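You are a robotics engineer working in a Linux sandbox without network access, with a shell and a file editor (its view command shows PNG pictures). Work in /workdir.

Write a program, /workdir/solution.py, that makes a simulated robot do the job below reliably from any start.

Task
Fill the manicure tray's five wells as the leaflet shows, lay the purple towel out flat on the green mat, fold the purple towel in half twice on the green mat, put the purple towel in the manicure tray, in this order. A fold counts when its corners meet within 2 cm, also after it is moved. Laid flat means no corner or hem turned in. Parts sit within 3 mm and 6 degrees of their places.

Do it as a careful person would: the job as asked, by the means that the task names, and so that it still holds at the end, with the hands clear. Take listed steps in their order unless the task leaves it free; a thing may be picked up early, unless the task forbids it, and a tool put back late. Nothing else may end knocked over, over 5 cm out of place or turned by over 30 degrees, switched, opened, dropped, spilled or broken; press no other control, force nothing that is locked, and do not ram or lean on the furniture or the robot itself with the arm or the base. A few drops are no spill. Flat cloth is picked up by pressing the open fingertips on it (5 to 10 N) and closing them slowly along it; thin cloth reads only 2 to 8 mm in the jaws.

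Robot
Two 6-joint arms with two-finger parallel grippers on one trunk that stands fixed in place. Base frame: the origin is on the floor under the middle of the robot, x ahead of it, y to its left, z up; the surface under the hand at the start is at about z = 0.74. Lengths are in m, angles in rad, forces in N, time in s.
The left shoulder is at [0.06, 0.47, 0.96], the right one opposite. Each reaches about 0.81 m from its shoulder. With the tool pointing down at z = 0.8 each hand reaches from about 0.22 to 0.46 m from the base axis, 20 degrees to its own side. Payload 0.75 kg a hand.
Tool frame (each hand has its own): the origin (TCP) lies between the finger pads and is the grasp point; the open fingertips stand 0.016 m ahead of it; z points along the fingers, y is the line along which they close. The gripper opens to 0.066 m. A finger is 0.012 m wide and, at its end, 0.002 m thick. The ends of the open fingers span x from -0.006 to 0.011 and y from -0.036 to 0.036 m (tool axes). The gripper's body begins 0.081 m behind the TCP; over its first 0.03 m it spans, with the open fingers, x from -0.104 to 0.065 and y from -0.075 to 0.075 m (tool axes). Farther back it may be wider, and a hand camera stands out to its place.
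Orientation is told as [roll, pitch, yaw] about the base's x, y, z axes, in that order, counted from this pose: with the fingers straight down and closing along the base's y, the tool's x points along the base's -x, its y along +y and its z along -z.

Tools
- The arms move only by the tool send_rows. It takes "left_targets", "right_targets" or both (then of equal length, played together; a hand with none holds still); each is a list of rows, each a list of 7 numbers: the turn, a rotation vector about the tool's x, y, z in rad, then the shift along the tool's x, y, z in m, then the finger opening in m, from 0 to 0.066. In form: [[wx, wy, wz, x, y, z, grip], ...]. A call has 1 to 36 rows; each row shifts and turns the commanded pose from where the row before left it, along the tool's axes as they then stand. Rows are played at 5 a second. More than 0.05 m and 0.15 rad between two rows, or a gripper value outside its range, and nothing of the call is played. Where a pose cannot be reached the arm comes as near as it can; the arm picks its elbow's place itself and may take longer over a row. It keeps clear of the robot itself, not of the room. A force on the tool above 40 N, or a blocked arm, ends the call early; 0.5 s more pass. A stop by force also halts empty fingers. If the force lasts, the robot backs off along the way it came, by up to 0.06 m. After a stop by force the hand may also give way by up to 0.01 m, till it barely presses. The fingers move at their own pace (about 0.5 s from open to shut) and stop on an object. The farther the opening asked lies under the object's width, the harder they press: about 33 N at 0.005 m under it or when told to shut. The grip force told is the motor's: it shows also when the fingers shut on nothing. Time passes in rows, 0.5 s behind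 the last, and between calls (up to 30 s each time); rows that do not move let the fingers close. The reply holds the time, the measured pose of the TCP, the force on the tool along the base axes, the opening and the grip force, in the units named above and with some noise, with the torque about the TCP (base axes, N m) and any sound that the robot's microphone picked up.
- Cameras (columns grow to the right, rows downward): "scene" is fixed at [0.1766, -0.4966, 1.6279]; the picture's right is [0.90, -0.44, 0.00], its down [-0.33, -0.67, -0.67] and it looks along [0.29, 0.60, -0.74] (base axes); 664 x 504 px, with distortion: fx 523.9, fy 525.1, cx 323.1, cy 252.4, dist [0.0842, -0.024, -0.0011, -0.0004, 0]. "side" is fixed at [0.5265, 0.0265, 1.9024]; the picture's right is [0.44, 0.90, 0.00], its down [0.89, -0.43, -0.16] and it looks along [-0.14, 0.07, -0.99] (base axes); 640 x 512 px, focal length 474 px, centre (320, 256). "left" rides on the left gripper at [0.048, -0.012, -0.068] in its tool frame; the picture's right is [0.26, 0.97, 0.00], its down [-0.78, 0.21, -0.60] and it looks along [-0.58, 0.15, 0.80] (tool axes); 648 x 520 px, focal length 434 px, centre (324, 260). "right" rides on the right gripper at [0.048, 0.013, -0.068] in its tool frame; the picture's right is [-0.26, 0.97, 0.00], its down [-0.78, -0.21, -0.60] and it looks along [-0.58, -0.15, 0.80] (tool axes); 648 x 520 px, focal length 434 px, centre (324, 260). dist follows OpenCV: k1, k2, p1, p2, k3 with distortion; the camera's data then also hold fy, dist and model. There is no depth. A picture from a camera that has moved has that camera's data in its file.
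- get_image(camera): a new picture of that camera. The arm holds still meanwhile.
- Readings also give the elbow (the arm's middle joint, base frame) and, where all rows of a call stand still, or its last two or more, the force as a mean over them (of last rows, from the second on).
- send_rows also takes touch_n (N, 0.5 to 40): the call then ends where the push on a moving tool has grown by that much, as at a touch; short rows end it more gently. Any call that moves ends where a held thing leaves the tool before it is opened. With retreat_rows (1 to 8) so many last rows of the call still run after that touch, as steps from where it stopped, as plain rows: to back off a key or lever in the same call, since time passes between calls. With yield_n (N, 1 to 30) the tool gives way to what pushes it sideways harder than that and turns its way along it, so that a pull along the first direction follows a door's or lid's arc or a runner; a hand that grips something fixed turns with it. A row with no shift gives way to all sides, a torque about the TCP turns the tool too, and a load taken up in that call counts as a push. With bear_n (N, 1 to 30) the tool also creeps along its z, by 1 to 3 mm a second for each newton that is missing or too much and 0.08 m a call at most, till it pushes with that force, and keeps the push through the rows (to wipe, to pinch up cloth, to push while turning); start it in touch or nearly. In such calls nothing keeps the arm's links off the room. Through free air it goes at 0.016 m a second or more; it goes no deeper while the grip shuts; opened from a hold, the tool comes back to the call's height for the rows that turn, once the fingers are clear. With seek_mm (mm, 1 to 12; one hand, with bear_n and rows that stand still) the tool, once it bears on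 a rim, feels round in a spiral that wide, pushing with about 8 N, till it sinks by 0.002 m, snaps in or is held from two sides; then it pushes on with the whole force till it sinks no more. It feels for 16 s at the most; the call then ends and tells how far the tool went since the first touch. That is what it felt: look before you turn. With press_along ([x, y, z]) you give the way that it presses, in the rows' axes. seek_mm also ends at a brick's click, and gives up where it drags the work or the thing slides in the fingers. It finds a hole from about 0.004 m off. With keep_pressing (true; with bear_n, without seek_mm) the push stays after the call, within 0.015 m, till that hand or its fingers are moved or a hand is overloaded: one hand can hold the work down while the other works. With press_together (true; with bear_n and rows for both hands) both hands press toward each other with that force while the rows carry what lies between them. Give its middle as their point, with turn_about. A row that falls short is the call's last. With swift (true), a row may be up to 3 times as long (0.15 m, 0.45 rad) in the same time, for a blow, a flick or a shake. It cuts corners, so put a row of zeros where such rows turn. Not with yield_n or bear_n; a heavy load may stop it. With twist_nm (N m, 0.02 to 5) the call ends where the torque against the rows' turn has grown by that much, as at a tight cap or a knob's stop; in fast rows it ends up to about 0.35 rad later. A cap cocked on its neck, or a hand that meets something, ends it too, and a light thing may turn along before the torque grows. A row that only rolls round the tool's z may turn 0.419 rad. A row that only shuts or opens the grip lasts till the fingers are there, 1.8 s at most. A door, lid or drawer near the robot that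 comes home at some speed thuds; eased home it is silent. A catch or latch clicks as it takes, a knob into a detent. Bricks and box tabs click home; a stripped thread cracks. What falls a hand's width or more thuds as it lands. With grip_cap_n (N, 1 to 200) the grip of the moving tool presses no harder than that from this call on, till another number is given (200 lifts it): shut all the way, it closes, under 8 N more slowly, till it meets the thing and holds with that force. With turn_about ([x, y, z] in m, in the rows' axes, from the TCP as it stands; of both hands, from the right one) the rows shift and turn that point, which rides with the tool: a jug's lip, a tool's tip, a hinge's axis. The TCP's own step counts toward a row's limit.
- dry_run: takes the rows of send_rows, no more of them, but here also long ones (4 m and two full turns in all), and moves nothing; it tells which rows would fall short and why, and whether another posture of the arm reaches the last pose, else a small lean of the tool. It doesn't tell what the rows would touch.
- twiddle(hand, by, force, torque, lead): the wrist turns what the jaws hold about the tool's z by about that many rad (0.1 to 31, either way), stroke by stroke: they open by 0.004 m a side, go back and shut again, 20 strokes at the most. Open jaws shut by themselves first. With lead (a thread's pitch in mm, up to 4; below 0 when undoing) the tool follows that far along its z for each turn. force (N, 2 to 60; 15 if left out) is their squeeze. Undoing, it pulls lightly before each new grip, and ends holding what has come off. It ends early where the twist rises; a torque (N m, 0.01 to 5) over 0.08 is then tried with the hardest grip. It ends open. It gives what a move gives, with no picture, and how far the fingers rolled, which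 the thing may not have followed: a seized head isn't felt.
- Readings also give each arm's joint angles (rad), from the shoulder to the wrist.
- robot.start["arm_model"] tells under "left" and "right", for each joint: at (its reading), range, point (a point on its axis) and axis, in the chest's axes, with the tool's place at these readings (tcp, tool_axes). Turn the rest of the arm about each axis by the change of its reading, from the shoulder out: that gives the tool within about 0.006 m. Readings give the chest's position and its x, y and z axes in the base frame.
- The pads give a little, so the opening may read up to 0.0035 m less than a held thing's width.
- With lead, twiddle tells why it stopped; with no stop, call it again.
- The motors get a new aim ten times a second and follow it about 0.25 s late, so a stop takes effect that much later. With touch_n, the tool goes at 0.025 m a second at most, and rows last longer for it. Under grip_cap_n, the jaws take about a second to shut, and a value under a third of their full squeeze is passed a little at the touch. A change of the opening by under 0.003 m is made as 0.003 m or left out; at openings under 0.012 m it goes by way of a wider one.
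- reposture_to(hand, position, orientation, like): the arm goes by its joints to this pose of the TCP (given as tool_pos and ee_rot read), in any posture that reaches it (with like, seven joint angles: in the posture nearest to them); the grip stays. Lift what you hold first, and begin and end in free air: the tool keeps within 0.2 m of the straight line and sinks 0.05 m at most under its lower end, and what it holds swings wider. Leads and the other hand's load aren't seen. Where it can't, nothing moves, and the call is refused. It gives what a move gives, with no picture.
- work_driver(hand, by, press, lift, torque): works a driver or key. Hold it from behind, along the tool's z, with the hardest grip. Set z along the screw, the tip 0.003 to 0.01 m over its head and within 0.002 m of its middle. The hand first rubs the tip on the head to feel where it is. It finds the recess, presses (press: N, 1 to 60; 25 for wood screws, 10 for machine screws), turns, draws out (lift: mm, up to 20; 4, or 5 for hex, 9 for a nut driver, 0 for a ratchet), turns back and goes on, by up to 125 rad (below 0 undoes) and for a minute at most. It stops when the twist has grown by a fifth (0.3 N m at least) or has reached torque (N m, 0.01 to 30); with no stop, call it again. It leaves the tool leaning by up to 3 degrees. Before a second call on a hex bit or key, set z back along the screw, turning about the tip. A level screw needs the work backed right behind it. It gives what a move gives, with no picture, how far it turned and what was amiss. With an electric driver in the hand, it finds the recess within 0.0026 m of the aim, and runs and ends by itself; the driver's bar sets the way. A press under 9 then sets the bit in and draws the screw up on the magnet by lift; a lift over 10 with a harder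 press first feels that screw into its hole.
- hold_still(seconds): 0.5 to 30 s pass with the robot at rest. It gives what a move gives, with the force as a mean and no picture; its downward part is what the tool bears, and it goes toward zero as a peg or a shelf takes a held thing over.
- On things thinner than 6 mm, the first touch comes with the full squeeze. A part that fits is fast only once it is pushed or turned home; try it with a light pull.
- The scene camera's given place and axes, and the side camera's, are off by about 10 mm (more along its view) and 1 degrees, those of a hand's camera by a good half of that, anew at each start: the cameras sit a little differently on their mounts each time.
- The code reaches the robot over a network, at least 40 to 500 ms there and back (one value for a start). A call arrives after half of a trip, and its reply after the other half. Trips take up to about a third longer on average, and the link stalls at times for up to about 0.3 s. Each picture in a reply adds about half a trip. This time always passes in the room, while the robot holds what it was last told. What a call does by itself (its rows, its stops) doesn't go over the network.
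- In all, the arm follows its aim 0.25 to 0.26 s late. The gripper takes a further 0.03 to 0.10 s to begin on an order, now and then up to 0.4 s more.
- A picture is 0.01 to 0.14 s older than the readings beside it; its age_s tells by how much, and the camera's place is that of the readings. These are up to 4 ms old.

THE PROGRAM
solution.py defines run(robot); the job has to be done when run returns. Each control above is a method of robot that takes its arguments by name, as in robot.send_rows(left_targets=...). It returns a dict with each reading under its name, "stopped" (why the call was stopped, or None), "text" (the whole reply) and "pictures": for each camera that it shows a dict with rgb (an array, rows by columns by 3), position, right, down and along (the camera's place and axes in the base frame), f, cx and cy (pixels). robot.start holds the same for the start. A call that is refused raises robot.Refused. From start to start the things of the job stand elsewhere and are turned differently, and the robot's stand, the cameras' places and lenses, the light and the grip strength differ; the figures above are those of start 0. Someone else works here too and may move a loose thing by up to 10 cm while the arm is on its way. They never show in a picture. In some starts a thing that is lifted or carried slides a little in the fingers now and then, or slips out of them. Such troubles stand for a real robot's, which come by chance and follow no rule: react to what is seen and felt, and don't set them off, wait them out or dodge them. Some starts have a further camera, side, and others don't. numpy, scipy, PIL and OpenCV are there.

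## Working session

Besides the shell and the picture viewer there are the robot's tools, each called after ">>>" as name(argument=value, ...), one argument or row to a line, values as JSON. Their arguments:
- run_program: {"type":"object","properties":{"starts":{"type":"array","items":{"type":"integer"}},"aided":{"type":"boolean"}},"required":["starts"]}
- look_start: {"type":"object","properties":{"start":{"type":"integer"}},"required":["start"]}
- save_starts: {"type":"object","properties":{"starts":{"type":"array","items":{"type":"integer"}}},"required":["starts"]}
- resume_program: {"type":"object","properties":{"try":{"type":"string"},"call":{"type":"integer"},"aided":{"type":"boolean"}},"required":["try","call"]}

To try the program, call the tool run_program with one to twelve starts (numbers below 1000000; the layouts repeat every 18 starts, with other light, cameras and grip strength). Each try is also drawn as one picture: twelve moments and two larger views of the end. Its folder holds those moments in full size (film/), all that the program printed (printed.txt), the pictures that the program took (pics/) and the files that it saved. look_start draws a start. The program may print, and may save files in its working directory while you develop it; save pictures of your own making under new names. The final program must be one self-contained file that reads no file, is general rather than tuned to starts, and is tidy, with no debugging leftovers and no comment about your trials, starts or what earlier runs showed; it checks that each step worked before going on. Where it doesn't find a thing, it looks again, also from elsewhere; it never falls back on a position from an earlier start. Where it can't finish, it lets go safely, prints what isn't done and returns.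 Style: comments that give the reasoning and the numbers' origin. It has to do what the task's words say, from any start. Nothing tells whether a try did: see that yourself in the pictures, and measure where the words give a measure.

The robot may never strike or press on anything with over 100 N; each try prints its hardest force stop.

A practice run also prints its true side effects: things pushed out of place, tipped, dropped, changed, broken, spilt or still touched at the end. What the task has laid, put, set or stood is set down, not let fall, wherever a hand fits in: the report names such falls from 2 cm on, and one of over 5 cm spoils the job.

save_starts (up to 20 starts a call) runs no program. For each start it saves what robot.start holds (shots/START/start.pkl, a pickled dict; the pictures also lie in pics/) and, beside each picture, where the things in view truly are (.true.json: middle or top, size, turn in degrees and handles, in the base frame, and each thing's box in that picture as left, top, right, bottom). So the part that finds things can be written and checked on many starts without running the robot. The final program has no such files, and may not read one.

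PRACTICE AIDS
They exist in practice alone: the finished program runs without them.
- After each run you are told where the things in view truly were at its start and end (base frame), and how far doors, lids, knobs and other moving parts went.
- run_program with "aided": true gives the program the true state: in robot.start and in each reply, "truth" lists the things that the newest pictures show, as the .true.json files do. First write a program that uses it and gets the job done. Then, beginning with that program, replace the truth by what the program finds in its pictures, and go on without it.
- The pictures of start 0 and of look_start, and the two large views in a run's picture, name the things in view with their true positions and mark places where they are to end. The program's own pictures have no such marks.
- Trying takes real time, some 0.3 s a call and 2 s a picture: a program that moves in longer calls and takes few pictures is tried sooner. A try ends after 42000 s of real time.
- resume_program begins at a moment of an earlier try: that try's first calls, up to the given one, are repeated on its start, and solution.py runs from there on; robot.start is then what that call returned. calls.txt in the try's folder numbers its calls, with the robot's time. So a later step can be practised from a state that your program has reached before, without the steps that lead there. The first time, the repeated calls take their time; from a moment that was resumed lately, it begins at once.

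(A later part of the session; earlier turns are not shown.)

```bash
cd /workdir && cat src/f_bench.py
```

```text
# ======================================================================================
# The workplace: what stands where, and how a hand gets about in it
# ======================================================================================

TRAVEL_Z = TABLE_Z + 0.22   # a carried bottle clears a standing one at this height of the TCP

# The bench's fixed surroundings in the mat's frame, measured in the scene camera's pictures.
WALL_Y = 0.575              # the wall on the left
TABLE_FRONT = -0.225        # the table's front edge
BOARDS = ((0.19, -0.26, 0.26), (0.135, -1.1, -0.48))   # leaflet stands: front foot x, y from, y to
BOARD_SLOPE, BOARD_HEIGHT = 0.6, 0.27                  # they lean back by 0.6 rad
OTHER_KIT = ((-0.15, -1.1, 0.0), (0.15, -0.565, 0.05))  # someone else's work, to the right
PLINTH = ((-0.3, -0.7, 0.0), (0.18, 0.7, 0.845))       # the robot's own, in the base frame


class Bench:
    """What is known of the things on the table, and the moves that keep clear of them."""

    def __init__(self, rig):
        self.rig, self.cal = rig, rig.cal
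        self.places = {}     # part -> pose of its foot, for the parts that stand or lie about
        self.loads = {}      # side -> (part, its pose in the tool's frame)
        self.heap = None     # search tree of points in the towel, as long as that is only in the way

    @property
    def mat(self):
        return self.cal.frame("mat")

    @property
    def tray(self):
        return self.cal.frame("tray")

    def ground(self, xy):
        """The points of the table, the mat or the tray that lie at these places."""
        points = at_height(xy, TABLE_Z)
        for landmark, size in LANDMARKS.items():
            local = self.cal.frame(landmark).inner(points)[..., :2]
            points[..., 2] = np.where(np.all(np.abs(local) < size[:2] / 2, axis=-1), TABLE_Z + size[2], points[..., 2])
        sunken = box_distance(self.tray.inner(points)[..., :2], *COMPARTMENT) < 0
        points[..., 2] = np.where(sunken, TABLE_Z + TRAY_FLOOR, points[..., 2])
        return points

    # ---- clearance ----

    def gap(self, points, ignore=(), ground=True):
        """The least distance from these points to anything known."""
        local = self.mat.inner(points)
        gaps = [WALL_Y - local[:, 1], box_distance(local, *OTHER_KIT), box_distance(points, *PLINTH)]
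        for foot, y_from, y_to in BOARDS:
            front = (foot - local[:, 0]) * np.cos(BOARD_SLOPE) + local[:, 2] * np.sin(BOARD_SLOPE)
            gaps.append(np.max([front, y_from - local[:, 1], local[:, 1] - y_to, local[:, 2] - BOARD_HEIGHT], axis=0))
        if ground:
            gaps.append(points[:, 2] - MAT_Z)
        if "tray" not in ignore:
            size = LANDMARKS["tray"]
            gaps.append(box_distance(self.tray.inner(points), size * [-0.5, -0.5, 0], size * [0.5, 0.5, 1]))
        gaps += [part.distance(pose.inner(points)) for part, pose in self.places.items() if part not in ignore]
        if self.heap is not None:   # soft, and known only by a hull that is too large
            gaps.append(0.004 + self.heap.query(points, distance_upper_bound=0.04)[0])
        return float(np.min(gaps))

    def room(self, side, tool, width=OPEN, ignore=(), touching=False):
        """The gap round the arm at a pose; with `touching`, the fingertips may be on the ground."""
        body, jaws = arm_points(side, tool), jaw_points(width)
        if side in self.loads and self.loads[side][0] not in ignore:
            part, held = self.loads[side]
            jaws = np.vstack([jaw_points(part.grip_width), held.outer(part.skin)])
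        return min(self.gap(body, ignore), self.gap(tool.outer(jaws), ignore, ground=not touching))

    def apart(self, side, tool, other=None):
        """The gap between this arm at a pose and the other one, where it is or at `other`."""
        other = other or self.rig.aim[OTHER[side]]
        clouds = [np.vstack([arm_points(arm, pose), pose.outer(jaw_points(OPEN))])[::2]
                  for arm, pose in ((side, tool), (OTHER[side], other))]
        return float(cdist(*clouds).min())

    def allows(self, side, tool, spare=0.012):
        return reachable(side, tool, -0.015) and reachable(side, self.cal.reading_for(side, tool), spare)

    # ---- travel ----

    def hub(self, side, yaw=None):
        """A pose in free air in front of the shoulder, where the hand can turn any way."""
        place = SHOULDER[side] + [0.27, MIRROR[side] * 0.10, 0.05]
        return Pose(place, tool_axes(heading(outward(side, place)) if yaw is None else yaw))

    def _swing(self, side, start, end):
        """Poses from start to end with the joints moving evenly, so that none runs into its stop."""
        first, last = joints_for(side, start), joints_for(side, end)
        path = []
        for share in np.linspace(0, 1, 3 + int(np.abs(last - first).max() / 0.2))[1:-1]:
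            pose = joint_frames(side, first + share * (last - first))[2]
            path.append(pose.shifted(UP * max(0.0, min(start.p[2], end.p[2]) - pose.p[2])))
        return path + [end]

    def route(self, side, goal, height=TRAVEL_Z):
        """Up to the travel height, across, and down; by way of the hub where that gives more room."""
        start = self.rig.aim[side]
        up, over = (pose.shifted(UP * max(0.0, height - pose.p[2])) for pose in (start, goal))
        best = None
        for pull in (0.0, 0.3, 0.6, 1.0):
            stops = [up]
            for end in (up, over) if pull else ():
                q, home = joints_for(side, end), joints_for(side, self.hub(side))
                stops.append(joint_frames(side, q + pull * (home - q) * [1, 1, 1, 1, 1, 0])[2])
            path = [pose for a, b in zip(stops, stops[1:] + [over]) for pose in self._swing(side, a, b)]
            room = min(self.room(side, pose) for pose in path[:-1])
            if best is None or room > best[0] + 0.003:
                best = (room, path)
            if room > min(0.03, self.room(side, up), self.room(side, over)) - 0.002:
                break
        return [up] + best[1] + [goal]

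    def low_height(self, side, goal):
        """The lowest travel height at which hand and load keep 2 cm from everything, or nearest to that."""
        def room(height):
            route = self.route(side, goal, height)[1:-1]
            between = [a.blend(b, share) for a, b in zip(route, route[1:]) for share in (0.25, 0.5, 0.75)]
            return min(0.02, *(self.room(side, pose) for pose in route + between))

        best = (-np.inf, None)
        for height in max(self.rig.aim[side].p[2], goal.p[2]) + np.array([0.0, 0.025, 0.05, 0.08, 0.12]):
            best = max(best, (round(room(height), 3), -height))
            if best[0] >= 0.02:
                break
        return -best[1]

    def travel(self, goals, height=TRAVEL_Z, step=0.035, **options):
        routes = {}
        for side, goal in goals.items():
            if side in self.rig.adrift:
                self.rig.move(side, self.route(side, goal, height)[0])
                self.rig.refresh_command(side)
            self.rig.trim[side][:] = 0
            routes[side] = self.route(side, goal, height)
        count = max(len(route) for route in routes.values())
        routes = {side: route + route[-1:] * (count - len(route)) for side, route in routes.items()}
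        if len(routes) == 2 and min(self.apart("left", *pair) for pair in zip(routes["left"], routes["right"])) < 0.05:
            first = max(SHOULDER, key=lambda side: MIRROR[side] * self.rig.aim[side].p[1])   # it is in the other's way
            self.rig.follow({first: routes.pop(first)}, step, **options)
        self.rig.follow(routes, step, **options)

    # ---- looking ----

    def viewpoint(self, side, target, yaw, distance, lean=0.0, other=None):
        """A tool pose that has the target in the gap between the open fingers, or None.

        The hand leans outward by as much more than `lean` as it takes to get there. It keeps
        away from the other hand, if that one's pose is given as `other`.
        """
        window = unit([-0.4, -0.1 * MIRROR[side], 0.9])
        bearing = heading(outward(side, target))
        for extra in np.arange(0, 1.0, 0.07):
            for twist in (0.0, 0.3, -0.3):
                R = tool_axes(yaw + twist, lean + extra, bearing)
                tool = Pose(target - R @ (window * distance + self.cal.told_mount[side].p), R)
                if (tool.p[0] > 0.2 and self.allows(side, tool) and self.room(side, tool) > 0.035
                        and (other is None or self.apart(side, tool, other) > 0.07)):
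                    return tool
        return None

    def fixed_views(self, pictures=None):
        """Pictures of the fixed cameras, leaving out one that is dazzled."""
        views = [self.rig.look(camera, pictures and pictures[camera]) for camera in self.rig.fixed_cameras]
        return [view for view in views if np.median(view.value) < 0.93 and view.paint("green").any()]

    def clutter(self, view):
        """Where the parts are in a view, with a margin."""
        poses = {**self.places, **{part: self.rig.tool(side) @ held for side, (part, held) in self.loads.items()}}
        mask = np.zeros(view.shape, bool)
        for part, pose in poses.items():
            points = pose.outer(part.skin + 0.005 * unit((part.skin - UP * part.height / 2) / [1, 1, 3]))
            if view.pose.inner(points)[:, 2].min() > 0.01:
                mask |= hull_mask(view.shape, view.project(points))
        return grown(mask, 5)

    def mark(self, view, slack=0.02, landmarks=tuple(LANDMARKS)):
        clutter = self.clutter(view)
        for landmark in landmarks:
            mark_landmark(view, landmark, self.cal.frame(landmark), slack, clutter)

    def find_landmarks_roughly(self):
        pictures = self.rig.robot.start["pictures"]
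        views = [self.rig.look(side, pictures[side]) for side in SHOULDER] + self.fixed_views(pictures)
        for yaw in (0.0, 0.8, -0.8, None):
            found = {landmark: search_landmark(views, landmark) for landmark in LANDMARKS}
            if all(place is not None for place in found.values()):
                for landmark, place in found.items():
                    self.cal.put(landmark, place)
                return
            if yaw is not None:
                self.rig.follow({side: [self.hub(side, yaw * MIRROR[side])] for side in SHOULDER}, rest=1)
                views += [self.rig.look(side) for side in SHOULDER] + self.fixed_views()
        raise Setback("the mat or the tray is nowhere to be seen")

    def survey(self):
        """Calibrate by showing both hand cameras the landmarks from many sides. Returns the views."""
        self.find_landmarks_roughly()
        half = LANDMARKS["mat"] / 2
        middle, tray = self.mat.p, self.tray.p
        near_left, far_left, near_right, far_right = (self.mat.outer(half * [x, y, 0]) for y in (1, -1) for x in (-1, 1))
        # (target, yaw, distance, lean): the yaws and leans vary so that each wrist joint's error shows.
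        tour = {"left": [(tray, 1.1, 0.36, 0), (tray, 0.1, 0.40, 0), (tray, 0.0, 0.36, 0.5), (far_left, -0.6, 0.36, 0.3),
                         (middle, -1.2, 0.50, 0.2), (tray, -1.3, 0.34, 0.2), (near_left, -2.3, 0.32, 0),
                         (near_left, -0.6, 0.33, 0), (near_left, 1.2, 0.36, 0)],
                "right": [(middle, 1.2, 0.48, 0.2), (far_right, 0.6, 0.36, 0.3), (near_right, 2.3, 0.30, 0),
                          (far_right, 2.0, 0.36, 0.3), (near_right, 0.9, 0.42, 0.4), (near_right, 0.3, 0.32, 0),
                          (far_right, -0.7, 0.36, 0.3), (near_right, -1.0, 0.34, 0), (near_right, 1.5, 0.38, 0)]}
        views = []
        for stop in range(len(tour["left"])):
            goals = {side: self.viewpoint(side, *tour[side][stop]) or self.hub(side) for side in SHOULDER}
            self.travel(goals, rest=1)
            views += [self.rig.look(side) for side in SHOULDER]
            if stop in (2, 5):
                views += self.fixed_views()
        for side in SHOULDER:
            own = [view for view in views if view.camera == side]
            self.cal.mount[side] = fit_camera_mount(own, self.cal.told_mount[side])
            for view in own:
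                view.hidden[:] = False
                self.rig.hide_fingers(view, OPEN)
        for view in views:
            self.mark(view, 0.08, ["mat"])
        self.cal.adjust(views, [80, 60, 40, 25, 15, 8, 5, 3], learn=False)
        self.find_tray(views)
        for view in views:
            self.mark(view, 0.05)
        self.cal.adjust(views, [80, 60, 40, 25, 15, 8, 5, 3, 2, 1.5, 1.5])
        return views

    def find_tray(self, views):
        place = search_landmark(views, "tray")
        if place is None:
            raise Setback("the tray is nowhere to be seen")
        self.cal.put("tray", turn_wells_forward(views, place))

    def tray_in_place(self, views):
        votes = [tray_votes(view, self.tray, self.clutter(view)) for view in views]
        return sum(np.sum(~vote) for vote in votes) < 30 + 0.08 * sum(map(len, votes))

    def register(self, views):
        """Refine the poses of fresh views by the landmarks' edges. Tells whether the tray is where it was."""
        in_place = self.tray_in_place(views)
        for view in views:
            self.mark(view, landmarks=LANDMARKS if in_place else ["mat"])
        self.cal.loosen("tray", [0.001, 0.001, 0.004])   # it is light, and a part going in may nudge it
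        self.cal.adjust(views, [12, 6, 3, 2, 1.5])
        return in_place

    def sweep(self):
        """Registered pictures of the whole workplace from several sides; follows the tray if it has moved."""
        views = []
        for spot_left, spot_right, yaw in (((0.1, 0.42), (-0.05, -0.05), 0.5), ((-0.12, 0.45), (-0.1, -0.35), -0.4),
                                           ((-0.08, 0.15), (0.0, -0.35), 1.2), ((0.05, 0.42), (-0.1, -0.3), 0.1)):
            self.travel({side: self.viewpoint(side, self.mat.outer([*spot, 0]), yaw * MIRROR[side], 0.4) or self.hub(side)
                         for side, spot in (("left", spot_left), ("right", spot_right)) if side not in self.loads}, rest=1)
            views += [self.rig.look(side) for side in SHOULDER if side not in self.loads]
        views += self.fixed_views()
        if not self.register(views):
            self.find_tray(views)
            for view in views:
                self.mark(view, 0.05)
                view.tray = self.tray
            self.cal.adjust(views, [40, 25, 15, 8, 5, 3, 2, 1.5])
        return views

    def find_heap(self, views):
        """Note where the towel is: in the places that look purple from all sides."""
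        spots = Grid(*WORK_AREA, 0.01).xy.reshape(-1, 2)
        masks = [ndimage.binary_fill_holes(view.paint("purple")) for view in views]
        inside = []
        for z in TABLE_Z + np.arange(0.005, 0.1, 0.01):
            spots = spots[painted_share(views, masks, at_height(spots, z), 3) > 0.85]
            inside += list(at_height(spots, z))
        self.heap = cKDTree(inside) if inside else None
```

```bash
cd /workdir && cat src/a_kin.py; sed -n 430,436p runs/066_start39/calls.txt | cut -c1-400;  sed -n 279,288p runs/066_start42/calls.txt | cut -c1-300
```

```text
import collections
import contextlib
import itertools

import cv2
import numpy as np
from scipy import ndimage
from scipy.spatial import cKDTree
from scipy.spatial.distance import cdist, pdist
from scipy.spatial.transform import Rotation

# ======================================================================================
# Geometry and kinematics
# ======================================================================================

TABLE_Z = 0.74                          # from the robot's data sheet
MAT_Z = TABLE_Z + 0.003                 # the mat is 3 mm thick
OPEN = 0.066                            # widest opening of the jaws
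TIP = 0.016                             # the fingertips stand this far ahead of the TCP
UP = np.array([0.0, 0.0, 1.0])
DOWN_POSE = np.diag([-1.0, 1.0, -1.0])  # tool axes when ee_rot reads zero

# Link lengths and joint ranges, taken from robot.start["arm_model"].
SHOULDER = {"left": np.array([0.06, 0.47, 0.96]), "right": np.array([0.06, -0.47, 0.96])}
MIRROR = {"left": -1.0, "right": 1.0}   # the left arm counts its three roll joints backwards
UPPER_ARM = np.array([0.0596, 0.0, 0.3])
FOREARM = 0.3
HAND = 0.1997
# The elbow (straight at 0.2) and the wrist (straight at 0) are kept bent, off their singularities,
# and the forearm is not rolled over.
JOINT_LOW = np.array([-3.0, -1.78, 0.30, -1.8, 0.22, -3.0])
JOINT_HIGH = np.array([3.0, 1.205, 3.05, 1.8, 2.17, 3.0])
RESERVE = np.array([0, 0, 0, 0.6, 0.06, 0.1])   # planned poses leave this much more for corrections


def unit(v):
    v = np.asarray(v, float)
    return v / np.maximum(np.linalg.norm(v, axis=-1, keepdims=True), 1e-12)


def norm(v):
    return np.linalg.norm(v, axis=-1)


def wrap(angle, period=2 * np.pi):
    return (angle + period / 2) % period - period / 2


def heading(v):
    return np.arctan2(v[1], v[0])


def towards(angle):
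    return np.array([np.cos(angle), np.sin(angle)])


def left_of(v):
    v = np.asarray(v, float)
    return np.stack([-v[..., 1], v[..., 0]], axis=-1)


def at_height(xy, z):
    xy = np.asarray(xy, float)[..., :2]
    return np.concatenate([xy, np.broadcast_to(np.asarray(z, float)[..., None], xy.shape[:-1] + (1,))], axis=-1)


def turn(rotvec):
    return cv2.Rodrigues(np.asarray(rotvec, float))[0]


def turn_of(matrix):
    return Rotation.from_matrix(matrix).as_rotvec()


def turn_z(angle):
    return turn(UP * angle)


class Pose:
    """A place and three axes (the columns of R) in some outer frame."""

    def __init__(self, p, R):
        self.p, self.R = np.array(p, float), np.array(R, float)

    def __matmul__(self, other):
        return Pose(self.p + self.R @ other.p, self.R @ other.R)

    def inv(self):
        return Pose(-self.R.T @ self.p, self.R.T)

    def outer(self, points):
        return np.asarray(points) @ self.R.T + self.p

    def inner(self, points):
        return (np.asarray(points) - self.p) @ self.R

    def shifted(self, shift):
        return Pose(self.p + shift, self.R)

    def nudged(self, twist):
        """Turned by twist[:3] about its own origin and shifted by twist[3:], both in outer axes."""
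        return Pose(self.p + twist[3:], turn(twist[:3]) @ self.R)

    def twist_to(self, other):
        return np.r_[turn_of(other.R @ self.R.T), other.p - self.p]

    def ahead(self, distance):
        return self.shifted(self.R[:, 2] * distance)

    def blend(self, other, share):
        return Pose(self.p + share * (other.p - self.p), self.R @ turn(share * turn_of(self.R.T @ other.R)))


def tool_axes(yaw, lean=0.0, lean_to=0.0):
    """Fingers down, camera facing `yaw`, then the fingertips swung by `lean` towards `lean_to`."""
    return turn(lean * np.array([np.sin(lean_to), -np.cos(lean_to), 0.0])) @ turn_z(yaw) @ DOWN_POSE


def joint_frames(side, q):
    """A point on each joint's axis, the axes, and the tool's pose, for six joint angles."""
    m = MIRROR[side]
    chain = (((0, 0, 0), (0, 0, m)), ((0, 0, 0), (0, 1, 0)), (UPPER_ARM, (0, 1, 0)),
             ((0, 0, FOREARM), (0, 0, m)), ((0, 0, 0), (0, 1, 0)), ((0, 0, 0), (0, 0, m)))
    p, R, points, axes = SHOULDER[side], np.eye(3), [], []
    for (link, axis), angle in zip(chain, q):
        p = p + R @ link
        points.append(p)
        axes.append(R @ axis)
        R = R @ turn(np.multiply(axis, angle))
    return np.array(points), np.array(axes), Pose(p + R[:, 2] * HAND, R)


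def joints_for(side, pose):
    """Elbow-up joint angles for a tool pose; beyond the arm's length, those of the straight arm."""
    w = pose.p - HAND * pose.R[:, 2] - SHOULDER[side]
    upper, crank = norm(UPPER_ARM), np.arctan2(UPPER_ARM[0], UPPER_ARM[2])
    cos_bend = np.clip((w @ w - upper ** 2 - FOREARM ** 2) / (2 * upper * FOREARM), -1, 1)
    bend, swing = np.arccos(cos_bend), heading(w)
    lift = (np.arctan2(norm(w[:2]), w[2]) - crank
            - np.arctan2(FOREARM * np.sin(bend), upper + FOREARM * cos_bend))
    R = (turn_z(swing) @ turn([0, lift + bend + crank, 0])).T @ pose.R
    m = MIRROR[side]
    return np.array([m * swing, lift, bend + crank, m * np.arctan2(R[1, 2], R[0, 2]),
                     np.arccos(np.clip(R[2, 2], -1, 1)), m * np.arctan2(R[2, 1], -R[2, 0])])


def outward(side, point):
    """The level direction in which the arm stretches to get to a point."""
    return at_height(unit(np.asarray(point)[:2] - SHOULDER[side][:2]), 0.0)


def reachable(side, pose, spare=0.012, reserve=0.0):
    """Whether the arm gets there with `spare` metres of stretch left for corrections."""
    q = joints_for(side, pose.shifted(outward(side, pose.p) * spare))
    return bool(np.all(q > JOINT_LOW - reserve) and np.all(q < JOINT_HIGH + reserve))


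def attainable(side, pose):
    """Whether a pose may be commanded. A straighter arm than this reads false forces, and its elbow may snap through."""
    return reachable(side, pose, 0.004, RESERVE)


def drawn_in(side, pose):
    """The pose, shifted towards the shoulder if the wrist would else come within 4 mm of full stretch."""
    wrist = pose.p - HAND * pose.R[:, 2] - SHOULDER[side]
    return pose.shifted(unit(wrist) * min(0.0, norm(UPPER_ARM) + FOREARM - 0.004 - norm(wrist)))


def within_reach(side, pose):
    """The pose itself, or else one that is drawn in and turned towards an easy lean as little as need be."""
    if attainable(side, pose):
        return pose
    way = outward(side, pose.p)
    swing = np.cross(pose.R[:, 2], unit(0.7 * way - UP))
    for amount in np.linspace(0.1, 3.0, 60) ** 2:
        for back, share in ((0.05, 0.0), (0.0, 1.0), (0.035, 0.7)):
            nearer = pose.nudged(np.r_[swing * min(share * amount, 1.2), -way * back * amount])
            if attainable(side, nearer):
                return nearer
    return joint_frames(side, np.clip(joints_for(side, pose), JOINT_LOW, JOINT_HIGH))[2]
430 860.8 s send_rows
431 861.2 s get_image
432 861.8 s get_image
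433 865.3 s send_rows
434 866.4 s send_rows
435 868.9 s send_rows
436 869.9 s send_rows
279 485.2 s send_rows
280 489.2 s send_rows
281 490.3 s send_rows
282 491.3 s send_rows
283 492.3 s send_rows
284 493.4 s send_rows
285 494.8 s send_rows
286 495.8 s send_rows
287 497.9 s send_rows
288 498.7 s send_rows
```

```bash
cd /workdir && for d in runs/0[2-5]*; do n=${d:5:3}; if [ $n -ge 26 ] && [ $n -le 58 ] && [ $n -ne 43 ] && [ $n -ne 54 ]; then echo "$d $(grep -h 'VAR' $d/notes.txt | head -1 | cut -c1-170 | sed 's/^\[[^]]*\] //')"; grep -h "RESULT" $d/notes.txt | grep -v measured | sed 's/^\[[^]]*\] RESULT/     /' | cut -d'|' -f1; fi; done; ls exp
```

```text
runs/026_start5 
      fold1 349,328,9 349,-66,10 348,-69,18 345,324,13 open 0.49 top 18
      fold2 spread 23 [ 2 -3  6] [-1 -7 32] [ 1 17 15] [-1 -7 12] turn -0
runs/027_start5 
      fold1 390,315,12 357,-73,23 340,-84,11 363,311,6 open 0.55 top 23
      fold2 spread 45 [ 8 -6 12] [18 15 25] [-8  2 36] [-18 -11   6] turn -7
      stow spread 42 [ 8 -9 12] [18 14 13] [-12   8  14] [-14 -13   8] turn 4
runs/028_start5 
      tug 341,353,6 332,-35,10 331,-37,18 341,357,12 open 0.5 top 18
      fold2 spread 22 [-2 -6  6] [ 1 -4 27] [ 4 16 13] [-3 -6 12] turn -2
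runs/029_start5 
      tug 352,335,13 337,-49,10 336,-52,18 347,342,21 open 0.5 top 22
      fold2 spread 21 [ 0 -5  7] [ 0 -5 29] [ 4 15 17] [-4 -4 13] turn -2
runs/030_start5 
      tug 362,387,3 316,0,10 314,-2,17 343,390,3 open 0.5 top 26
      fold2 spread 39 [  2 -10   3] [ 5  1 23] [ 8 20  8] [-15 -11   4] turn -6
runs/031_start5 
      fold2 spread 43 [19  8  6] [-13 -11  12] [-23   0   5] [17  4 11] turn -6
runs/032_start5 
      fold1 353,327,7 354,-67,11 351,-64,18 348,330,13 open 0.5 top 18
      fold2 spread 22 [ 3 -8  6] [-3 -1 31] [ 2 14 14] [-3 -5 11] turn 1
runs/033_start5 
runs/034_start5 
runs/035_start5 
      fold1 356,334,9 363,-59,9 375,-85,12 351,308,13 open 0.51 top 24
      fold2 spread 28 [ 6  1 22] [-8 13  8] [  1 -14  13] [ 1  1 16] turn 6
      stow spread 27 [ 5  0 22] [-3 14  6] [  0 -13   8] [-2  0 15] turn 2
runs/036_start5 
      fold1 361,330,8 371,-62,8 377,-82,16 352,312,11 open 0.52 top 20
      fold2 spread 21 [ 5 -2 27] [-3 12  8] [ 0 -9 12] [-2 -2 17] turn 3
      stow spread 26 [ 2 -8 21] [ 2 18  6] [-2 -6  7] [-3 -4 13] turn 2
runs/037_start5 
      fold1 349,331,9 357,-63,9 351,-69,18 349,323,13 open 0.51 top 18
      fold2 spread 23 [ 2  7 28] [-3  6  8] [-9  0 16] [ 11 -12  23] turn 0
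      stow spread 27 [ 2  1 24] [ 0 11  6] [-13   0  11] [ 11 -13  16] turn 0
runs/038_start5 
      fold1 353,328,9 360,-65,10 352,-68,17 352,324,14 open 0.5 top 29
      fold2 spread 24 [ 3  6 25] [-1  5  9] [-9  3 15] [  8 -13  19] turn 2
      stow spread 27 [ 2  1 26] [-4 11  7] [-8  1 14] [ 11 -13  12] turn 1
runs/039_start5 
      fold1 367,337,10 359,-56,7 353,-69,19 351,323,10 open 0.51 top 22
runs/040_start5 
      fold1 354,331,10 361,-62,10 378,-84,15 350,308,13 open 0.52 top 26
runs/041_start5 
      fold1 350,333,10 359,-61,7 355,-76,17 347,318,12 open 0.51 top 28
runs/042_start5 
      fold1 A -1,0 B -22,14 
      fold2 A 0,0 B -26,0 B-A 24,0 SPREAD 37 
      stow A -1,7 B -48,-1 B-A 28,-6 SPREAD 53 
runs/044_start27 
      fold2 A 6,-6 B 6,22 B-A 16,9 SPREAD 28 
runs/045_start31 
      even A 177,15 B 0,10 B-A -80,-18 SPREAD 177 
runs/046_start27 
      fold2 A 7,-6 B 5,29 B-A 18,-1 SPREAD 29 
runs/047_start31 
      even A 17,4 B 2,13 B-A 5,-11 SPREAD 20 
runs/048_start27 
      fold2 A 6,-6 B 0,30 B-A 24,0 SPREAD 32 
runs/049_start27 
      fold2 A 6,-6 B 15,24 B-A 54,-1 SPREAD 64 
runs/050_start27 
      fold2 A 7,-6 B 5,25 B-A 17,-13 SPREAD 34 
runs/051_start27 
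      fold2 A 7,-6 B 6,23 B-A 5,1 SPREAD 24 
runs/052_start27 
      fold2 A 6,-6 B 7,28 B-A -2,16 SPREAD 33 
runs/053_start27 
      fold2 A 6,-5 B 2,50 B-A 20,1 SPREAD 50 
runs/055_start31 
      fold2 A 11,-2 B 4,19 B-A 6,2 SPREAD 19 
      even A 33,77 B -16,34 B-A -10,-32 SPREAD 89 
      even A 58,102 B -22,36 B-A -7,-52 SPREAD 124 
runs/056_start31 
      fold2 A 11,-2 B 4,19 B-A 6,2 SPREAD 19 
      even A 27,7 B -13,32 B-A -7,2 SPREAD 34 
      even A 25,-1 B -24,40 B-A -10,8 SPREAD 47 
runs/057_start27 
      fold2 A 6,-6 B -1,26 B-A 5,-12 SPREAD 29 
runs/058_start27 
      fold2 A 6,-7 B 0,25 B-A 3,-12 SPREAD 29 
base.py
cal1.pkl
cal1.py
cal2.py
col.py
dbg.py
e1.py
e10.py
e11.py
e12.py
e13.py
e14.py
e15.py
e16.py
e2.py
e3.py
e4.py
e5.py
e6.py
e7.py
e8.py
e9.py
f2.py
fing.py
fing2.py
go.py
grip.py
hold.py
hold2.py
hold3.py
hold4.py
lag.py
loc.py
mock.py
poses2.pkl
poses6.pkl
prof.py
r1.py
r2.py
rect.py
rect2.npy
rect6.npy
t1.py
t2.py
t3.py
t4.py
t5.py
t6.py
t7.py
t8.py
w.py
w1.py
w2.py
w3.py
w4.py
w5.py
w6.py
wall.py
wedge.py
```

```bash
cd /workdir && for d in runs/043* runs/054*; do echo $d $(grep -h "RESULT" $d/notes.txt | grep "fold1\|fold2\|hand" | sed 's/^\[[^]]*\] RESULT//' | cut -d'|' -f1 | tr '\n' ';') $(grep -h "VAR" $d/notes.txt | cut -c1-60); done; grep -n "def ridge_plans" -A8 runs/043_start27/solution.py runs/054_start22/solution.py | grep -v '"""' | cut -c1-200 | grep "0.02"
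```

```text
runs/043_start18 fold1 A 8,-1 B 14,1 ; fold2 A 9,-2 B 17,11 B-A 10,5 SPREAD 25 ;
runs/043_start19 fold1 A 4,1 B 5,3 ; fold2 A 4,1 B 2,17 B-A 4,-1 SPREAD 17 ; fold1 A 4,0 B 7,2 ; fold2 A 4,0 B 2,13 B-A -2,12 SPREAD 18 ;
runs/043_start20
runs/043_start24 fold1 A 6,2 B 10,5 ; fold2 A 5,2 B 2,17 B-A 6,3 SPREAD 17 ;
runs/043_start27 fold1 A 5,3 B 10,3 ; fold2 A 5,1 B 7,20 B-A 8,-5 SPREAD 21 ; fold1 A 6,-5 B 2,-5 ; fold2 A 7,-5 B 2,28 B-A 28,6 SPREAD 37 ;
runs/043_start31 fold1 A 12,0 B 5,0 ; fold2 A 11,-2 B 4,19 B-A 6,2 SPREAD 19 ; fold1 A 11,-1 B 8,2 ; fold2 A 11,0 B 9,17 B-A 6,7 SPREAD 23 ;
runs/043_start33 fold1 A 8,-1 B 9,-2 ; fold2 A 8,0 B 2,17 B-A 1,2 SPREAD 17 ; fold1 A 7,-2 B 4,0 ; fold2 A 7,-3 B 8,28 B-A 34,3 SPREAD 44 ;
runs/054_start20 fold1 A 4,-4 B 6,-1 ; fold2 A 4,-3 B 1,34 B-A 20,-11 SPREAD 37 ; fold1 A 8,0 B 3,2 ; fold2 A 8,-1 B 0,17 B-A 6,-6 SPREAD 18 ;
runs/054_start22
runs/054_start23 fold1 A 12,2 B 2,6 ; fold2 A 11,1 B -3,16 B-A 3,-2 SPREAD 16 ; fold1 A 3,0 B 6,3 ;
runs/054_start26 fold1 A 1,-2 B 6,2 ; fold2 A 2,-1 B 0,15 B-A -3,0 SPREAD 15 ; fold1 A 6,3 B 7,4 ; fold2 A 5,2 B 0,16 B-A 16,-11 SPREAD 26 ;
runs/054_start30 fold1 A 5,-2 B 4,0 ; fold2 A 5,-3 B 2,23 B-A 34,-9 SPREAD 41 ; fold1 A 1,-3 B 5,0 ; fold2 A 1,-3 B -10,28 B-A 7,2 SPREAD 30 ;
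runs/054_start31 fold1 A 7,3 B 5,6 ; fold2 A 7,3 B 6,16 B-A -11,3 SPREAD 18 ; fold1 A 6,-7 B 7,-3 ; fold2 A 6,-5 B -8,30 B-A 9,8 SPREAD 31 ;
runs/054_start35 fold1 A -1,4 B 14,4 ; fold2 A 0,4 B 12,15 B-A -3,7 SPREAD 19 ; fold1 A 5,-3 B 4,-5 ; fold2 A 6,-4 B -8,28 B-A 18,-7 SPREAD 33 ;
runs/043_start27/solution.py-2310-        return {side: self.hands.ridge_plan(side, middle + 0.02 * MIRROR[side] * along + 0.001 * away, away)
runs/054_start22/solution.py-2368-        return {side: self.hands.ridge_plan(side, middle + 0.02 * MIRROR[side] * along + 0.001 * away, away)
```

```bash
cd /workdir && for n in 032 035 036 037 038 039 040 041 042; do echo "== $n"; diff <(sed -n '/def ridge_plans\|def fold_lengthwise/,/def fold_across/p' runs/${p:-032}_start5/solution.py) <(sed -n '/def ridge_plans\|def fold_lengthwise/,/def fold_across/p' runs/${n}_start5/solution.py) | grep '^>' | cut -c1-220; grep -h "VAR\|var" runs/${n}_start5/notes.txt | cut -c1-200; p=$n; done; cat exp/e9.py | cut -c1-260 | head -70
```

```text
== 032
[8 592s v6] variant 0
== 035
[8 591s v6] variant 0
== 036
[8 592s v6] variant 1
== 037
[8 592s v6] variant 0
== 038
[8 591s v6] variant 1
== 039
[8 591s v6] variant 0
== 040
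[8 590s v6] variant 1
== 041
[8 591s v6] variant 2
== 042
>     def ridge_plans(self, corners):
>         """Pinches just inside the middles of the short hems."""
>         away, along = axes_of(corners)
>         middles = {"right": corners[:2].mean(axis=0), "left": corners[2:].mean(axis=0)}
>         return {side: self.hands.ridge_plan(side, middle + 0.025 * MIRROR[side] * along + 0.001 * away,
>                                             towards(heading(away) - SKEW)) for side, middle in middles.items()}
> 
>         """Lift the towel by its middle line, so that it hangs double, and lay it down so. Returns the strip."""
>         def carry(stops, lean, **options):
>             hands.carry({side: [at_height([max(x, NEAREST), end[1]] - INWARD[side] * span / 2, MAT_Z + z) for x, z in stops]
>                          for side in SHOULDER}, {side: 0.0 for side in SHOULDER},
>                         {side: 0.3 * INWARD[side] + [lean, 0.0] for side in SHOULDER}, **options)
> 
>         hands, mat = self.hands, self.bench.mat.p
>         end = np.array([max(mat[0] - 0.025, 0.46), mat[1] + 0.015])
>         hands.pinch(self.ridge_plans(corners))
>         span = norm(hands.nip("left") - hands.nip("right")) - 0.003
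>         carry([(corners[:, 0].mean(), 0.16), (end[0] - 0.24, 0.175)], 0.0, step=0.02, rest=2)
>         hands.spy("hung", SHOULDER)
>         # The hems touch down on a shallow slope, so that both of them trail and neither is tucked under.
>         carry([(end[0] - 0.21, 0.135), (end[0] - 0.13, 0.1), (end[0] - 0.06, 0.06), (end[0], 0.02)], -0.5, step=0.012)
>         hands.let_go({side: np.array([1.0, 0.0]) for side in SHOULDER})
>         strip = self.see(end + [[-0.14, -0.2], [0, -0.2], [0, 0.2], [-0.14, 0.2]], 0.36, MAT_Z + 1.5 * LAYER)
>         corners = strip.quad()
>         away, along = axes_of(corners)
>         self.inspect({"right": (corners[0], unit(away + along)), "left": (corners[3], unit(away - along))}, MAT_Z + 2 * LAYER)
>         return corners
ATTEMPTS=2
@spied
def run(robot):
    VERB.clear()
    if robot.start['t']<1:
        rig=Rig(robot);b=Bench(rig);f=Filling(b);f.find_parts(b.survey(),PARTS);f.run()
        t=Towel(b)
        for n in range(2):
            globals().update(VAR[(n+int(robot.start['left_tool_pos'][0]*1e4))%2]);note('RESULT aside',ASIDE)
            t.run()
            for p in PARTS: note('final',p.name,*vs_truth(b,p,f.well(p)))
        return
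    b,tag,ex=restore(robot);t=Towel(b)
    S=['fold_lengthwise','fold_across','even_out','stow']
    if tag in S:
        q=ex['q']
        for n in S[S.index(tag):]: q=getattr(t,n)(q)
        return
    t.last_seen=np.array(TRUTH['purple towel']['centre']);t.run()
SPYPICS=[]

VAR=[dict(ASIDE=.042,ARCH=([(.005,.9,.09,0,.05),(.03,.78,.15,0,.1),(.03,.5,.19,0,.1),(.03,.4,.175,0,.1)],[(.024,.18,.125,0,.2),(.015,.045,.065,0,.3)])),
 dict(ASIDE=.053,ARCH=([(0,.93,.06,.3,0),(.003,.8,.09,.6,0),(.01,.6,.12,.6,0),(.015,.45,.15,.5,0),(.015,.33,.165,.4,0)],[(.012,.17,.13,.2,0),(.006,.06,.08,0,0),(0,.015,.05,0,0)]))]
globals().update(VAR[0])
```

```bash
cd /workdir && ls && wc -l src/*.py && ls runs | tail -20 && nproc && free -g | head -2
```

```text
dev.py
ed.py
exp
f2.sh
last.sh
mk.sh
mont.py
nip.py
pics
queue.txt
rect.py
res.sh
runs
shots
show.py
solution.py
src
src_bak_0103
start0
v
variant
w2.pkl
widths.py
zoom.py
   180 src/a_kin.py
   215 src/b_view.py
   261 src/c_calib.py
   198 src/d_rig.py
   270 src/e_parts.py
   277 src/f_bench.py
   425 src/g_filling.py
   383 src/h_cloth.py
   363 src/i_towel.py
    26 src/j_job.py
  2598 total
059_start22
060_start31
061_start31
062_start31
063_start31
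064_start31
065_start11
065_start14
065_start17
065_start28
065_start32
065_start34
065_start7
066_start36
066_start37
066_start38
066_start39
066_start40
066_start41
066_start42
2
               total        used        free      shared  buff/cache   available
Mem:               3           0           3           0           0           3
```

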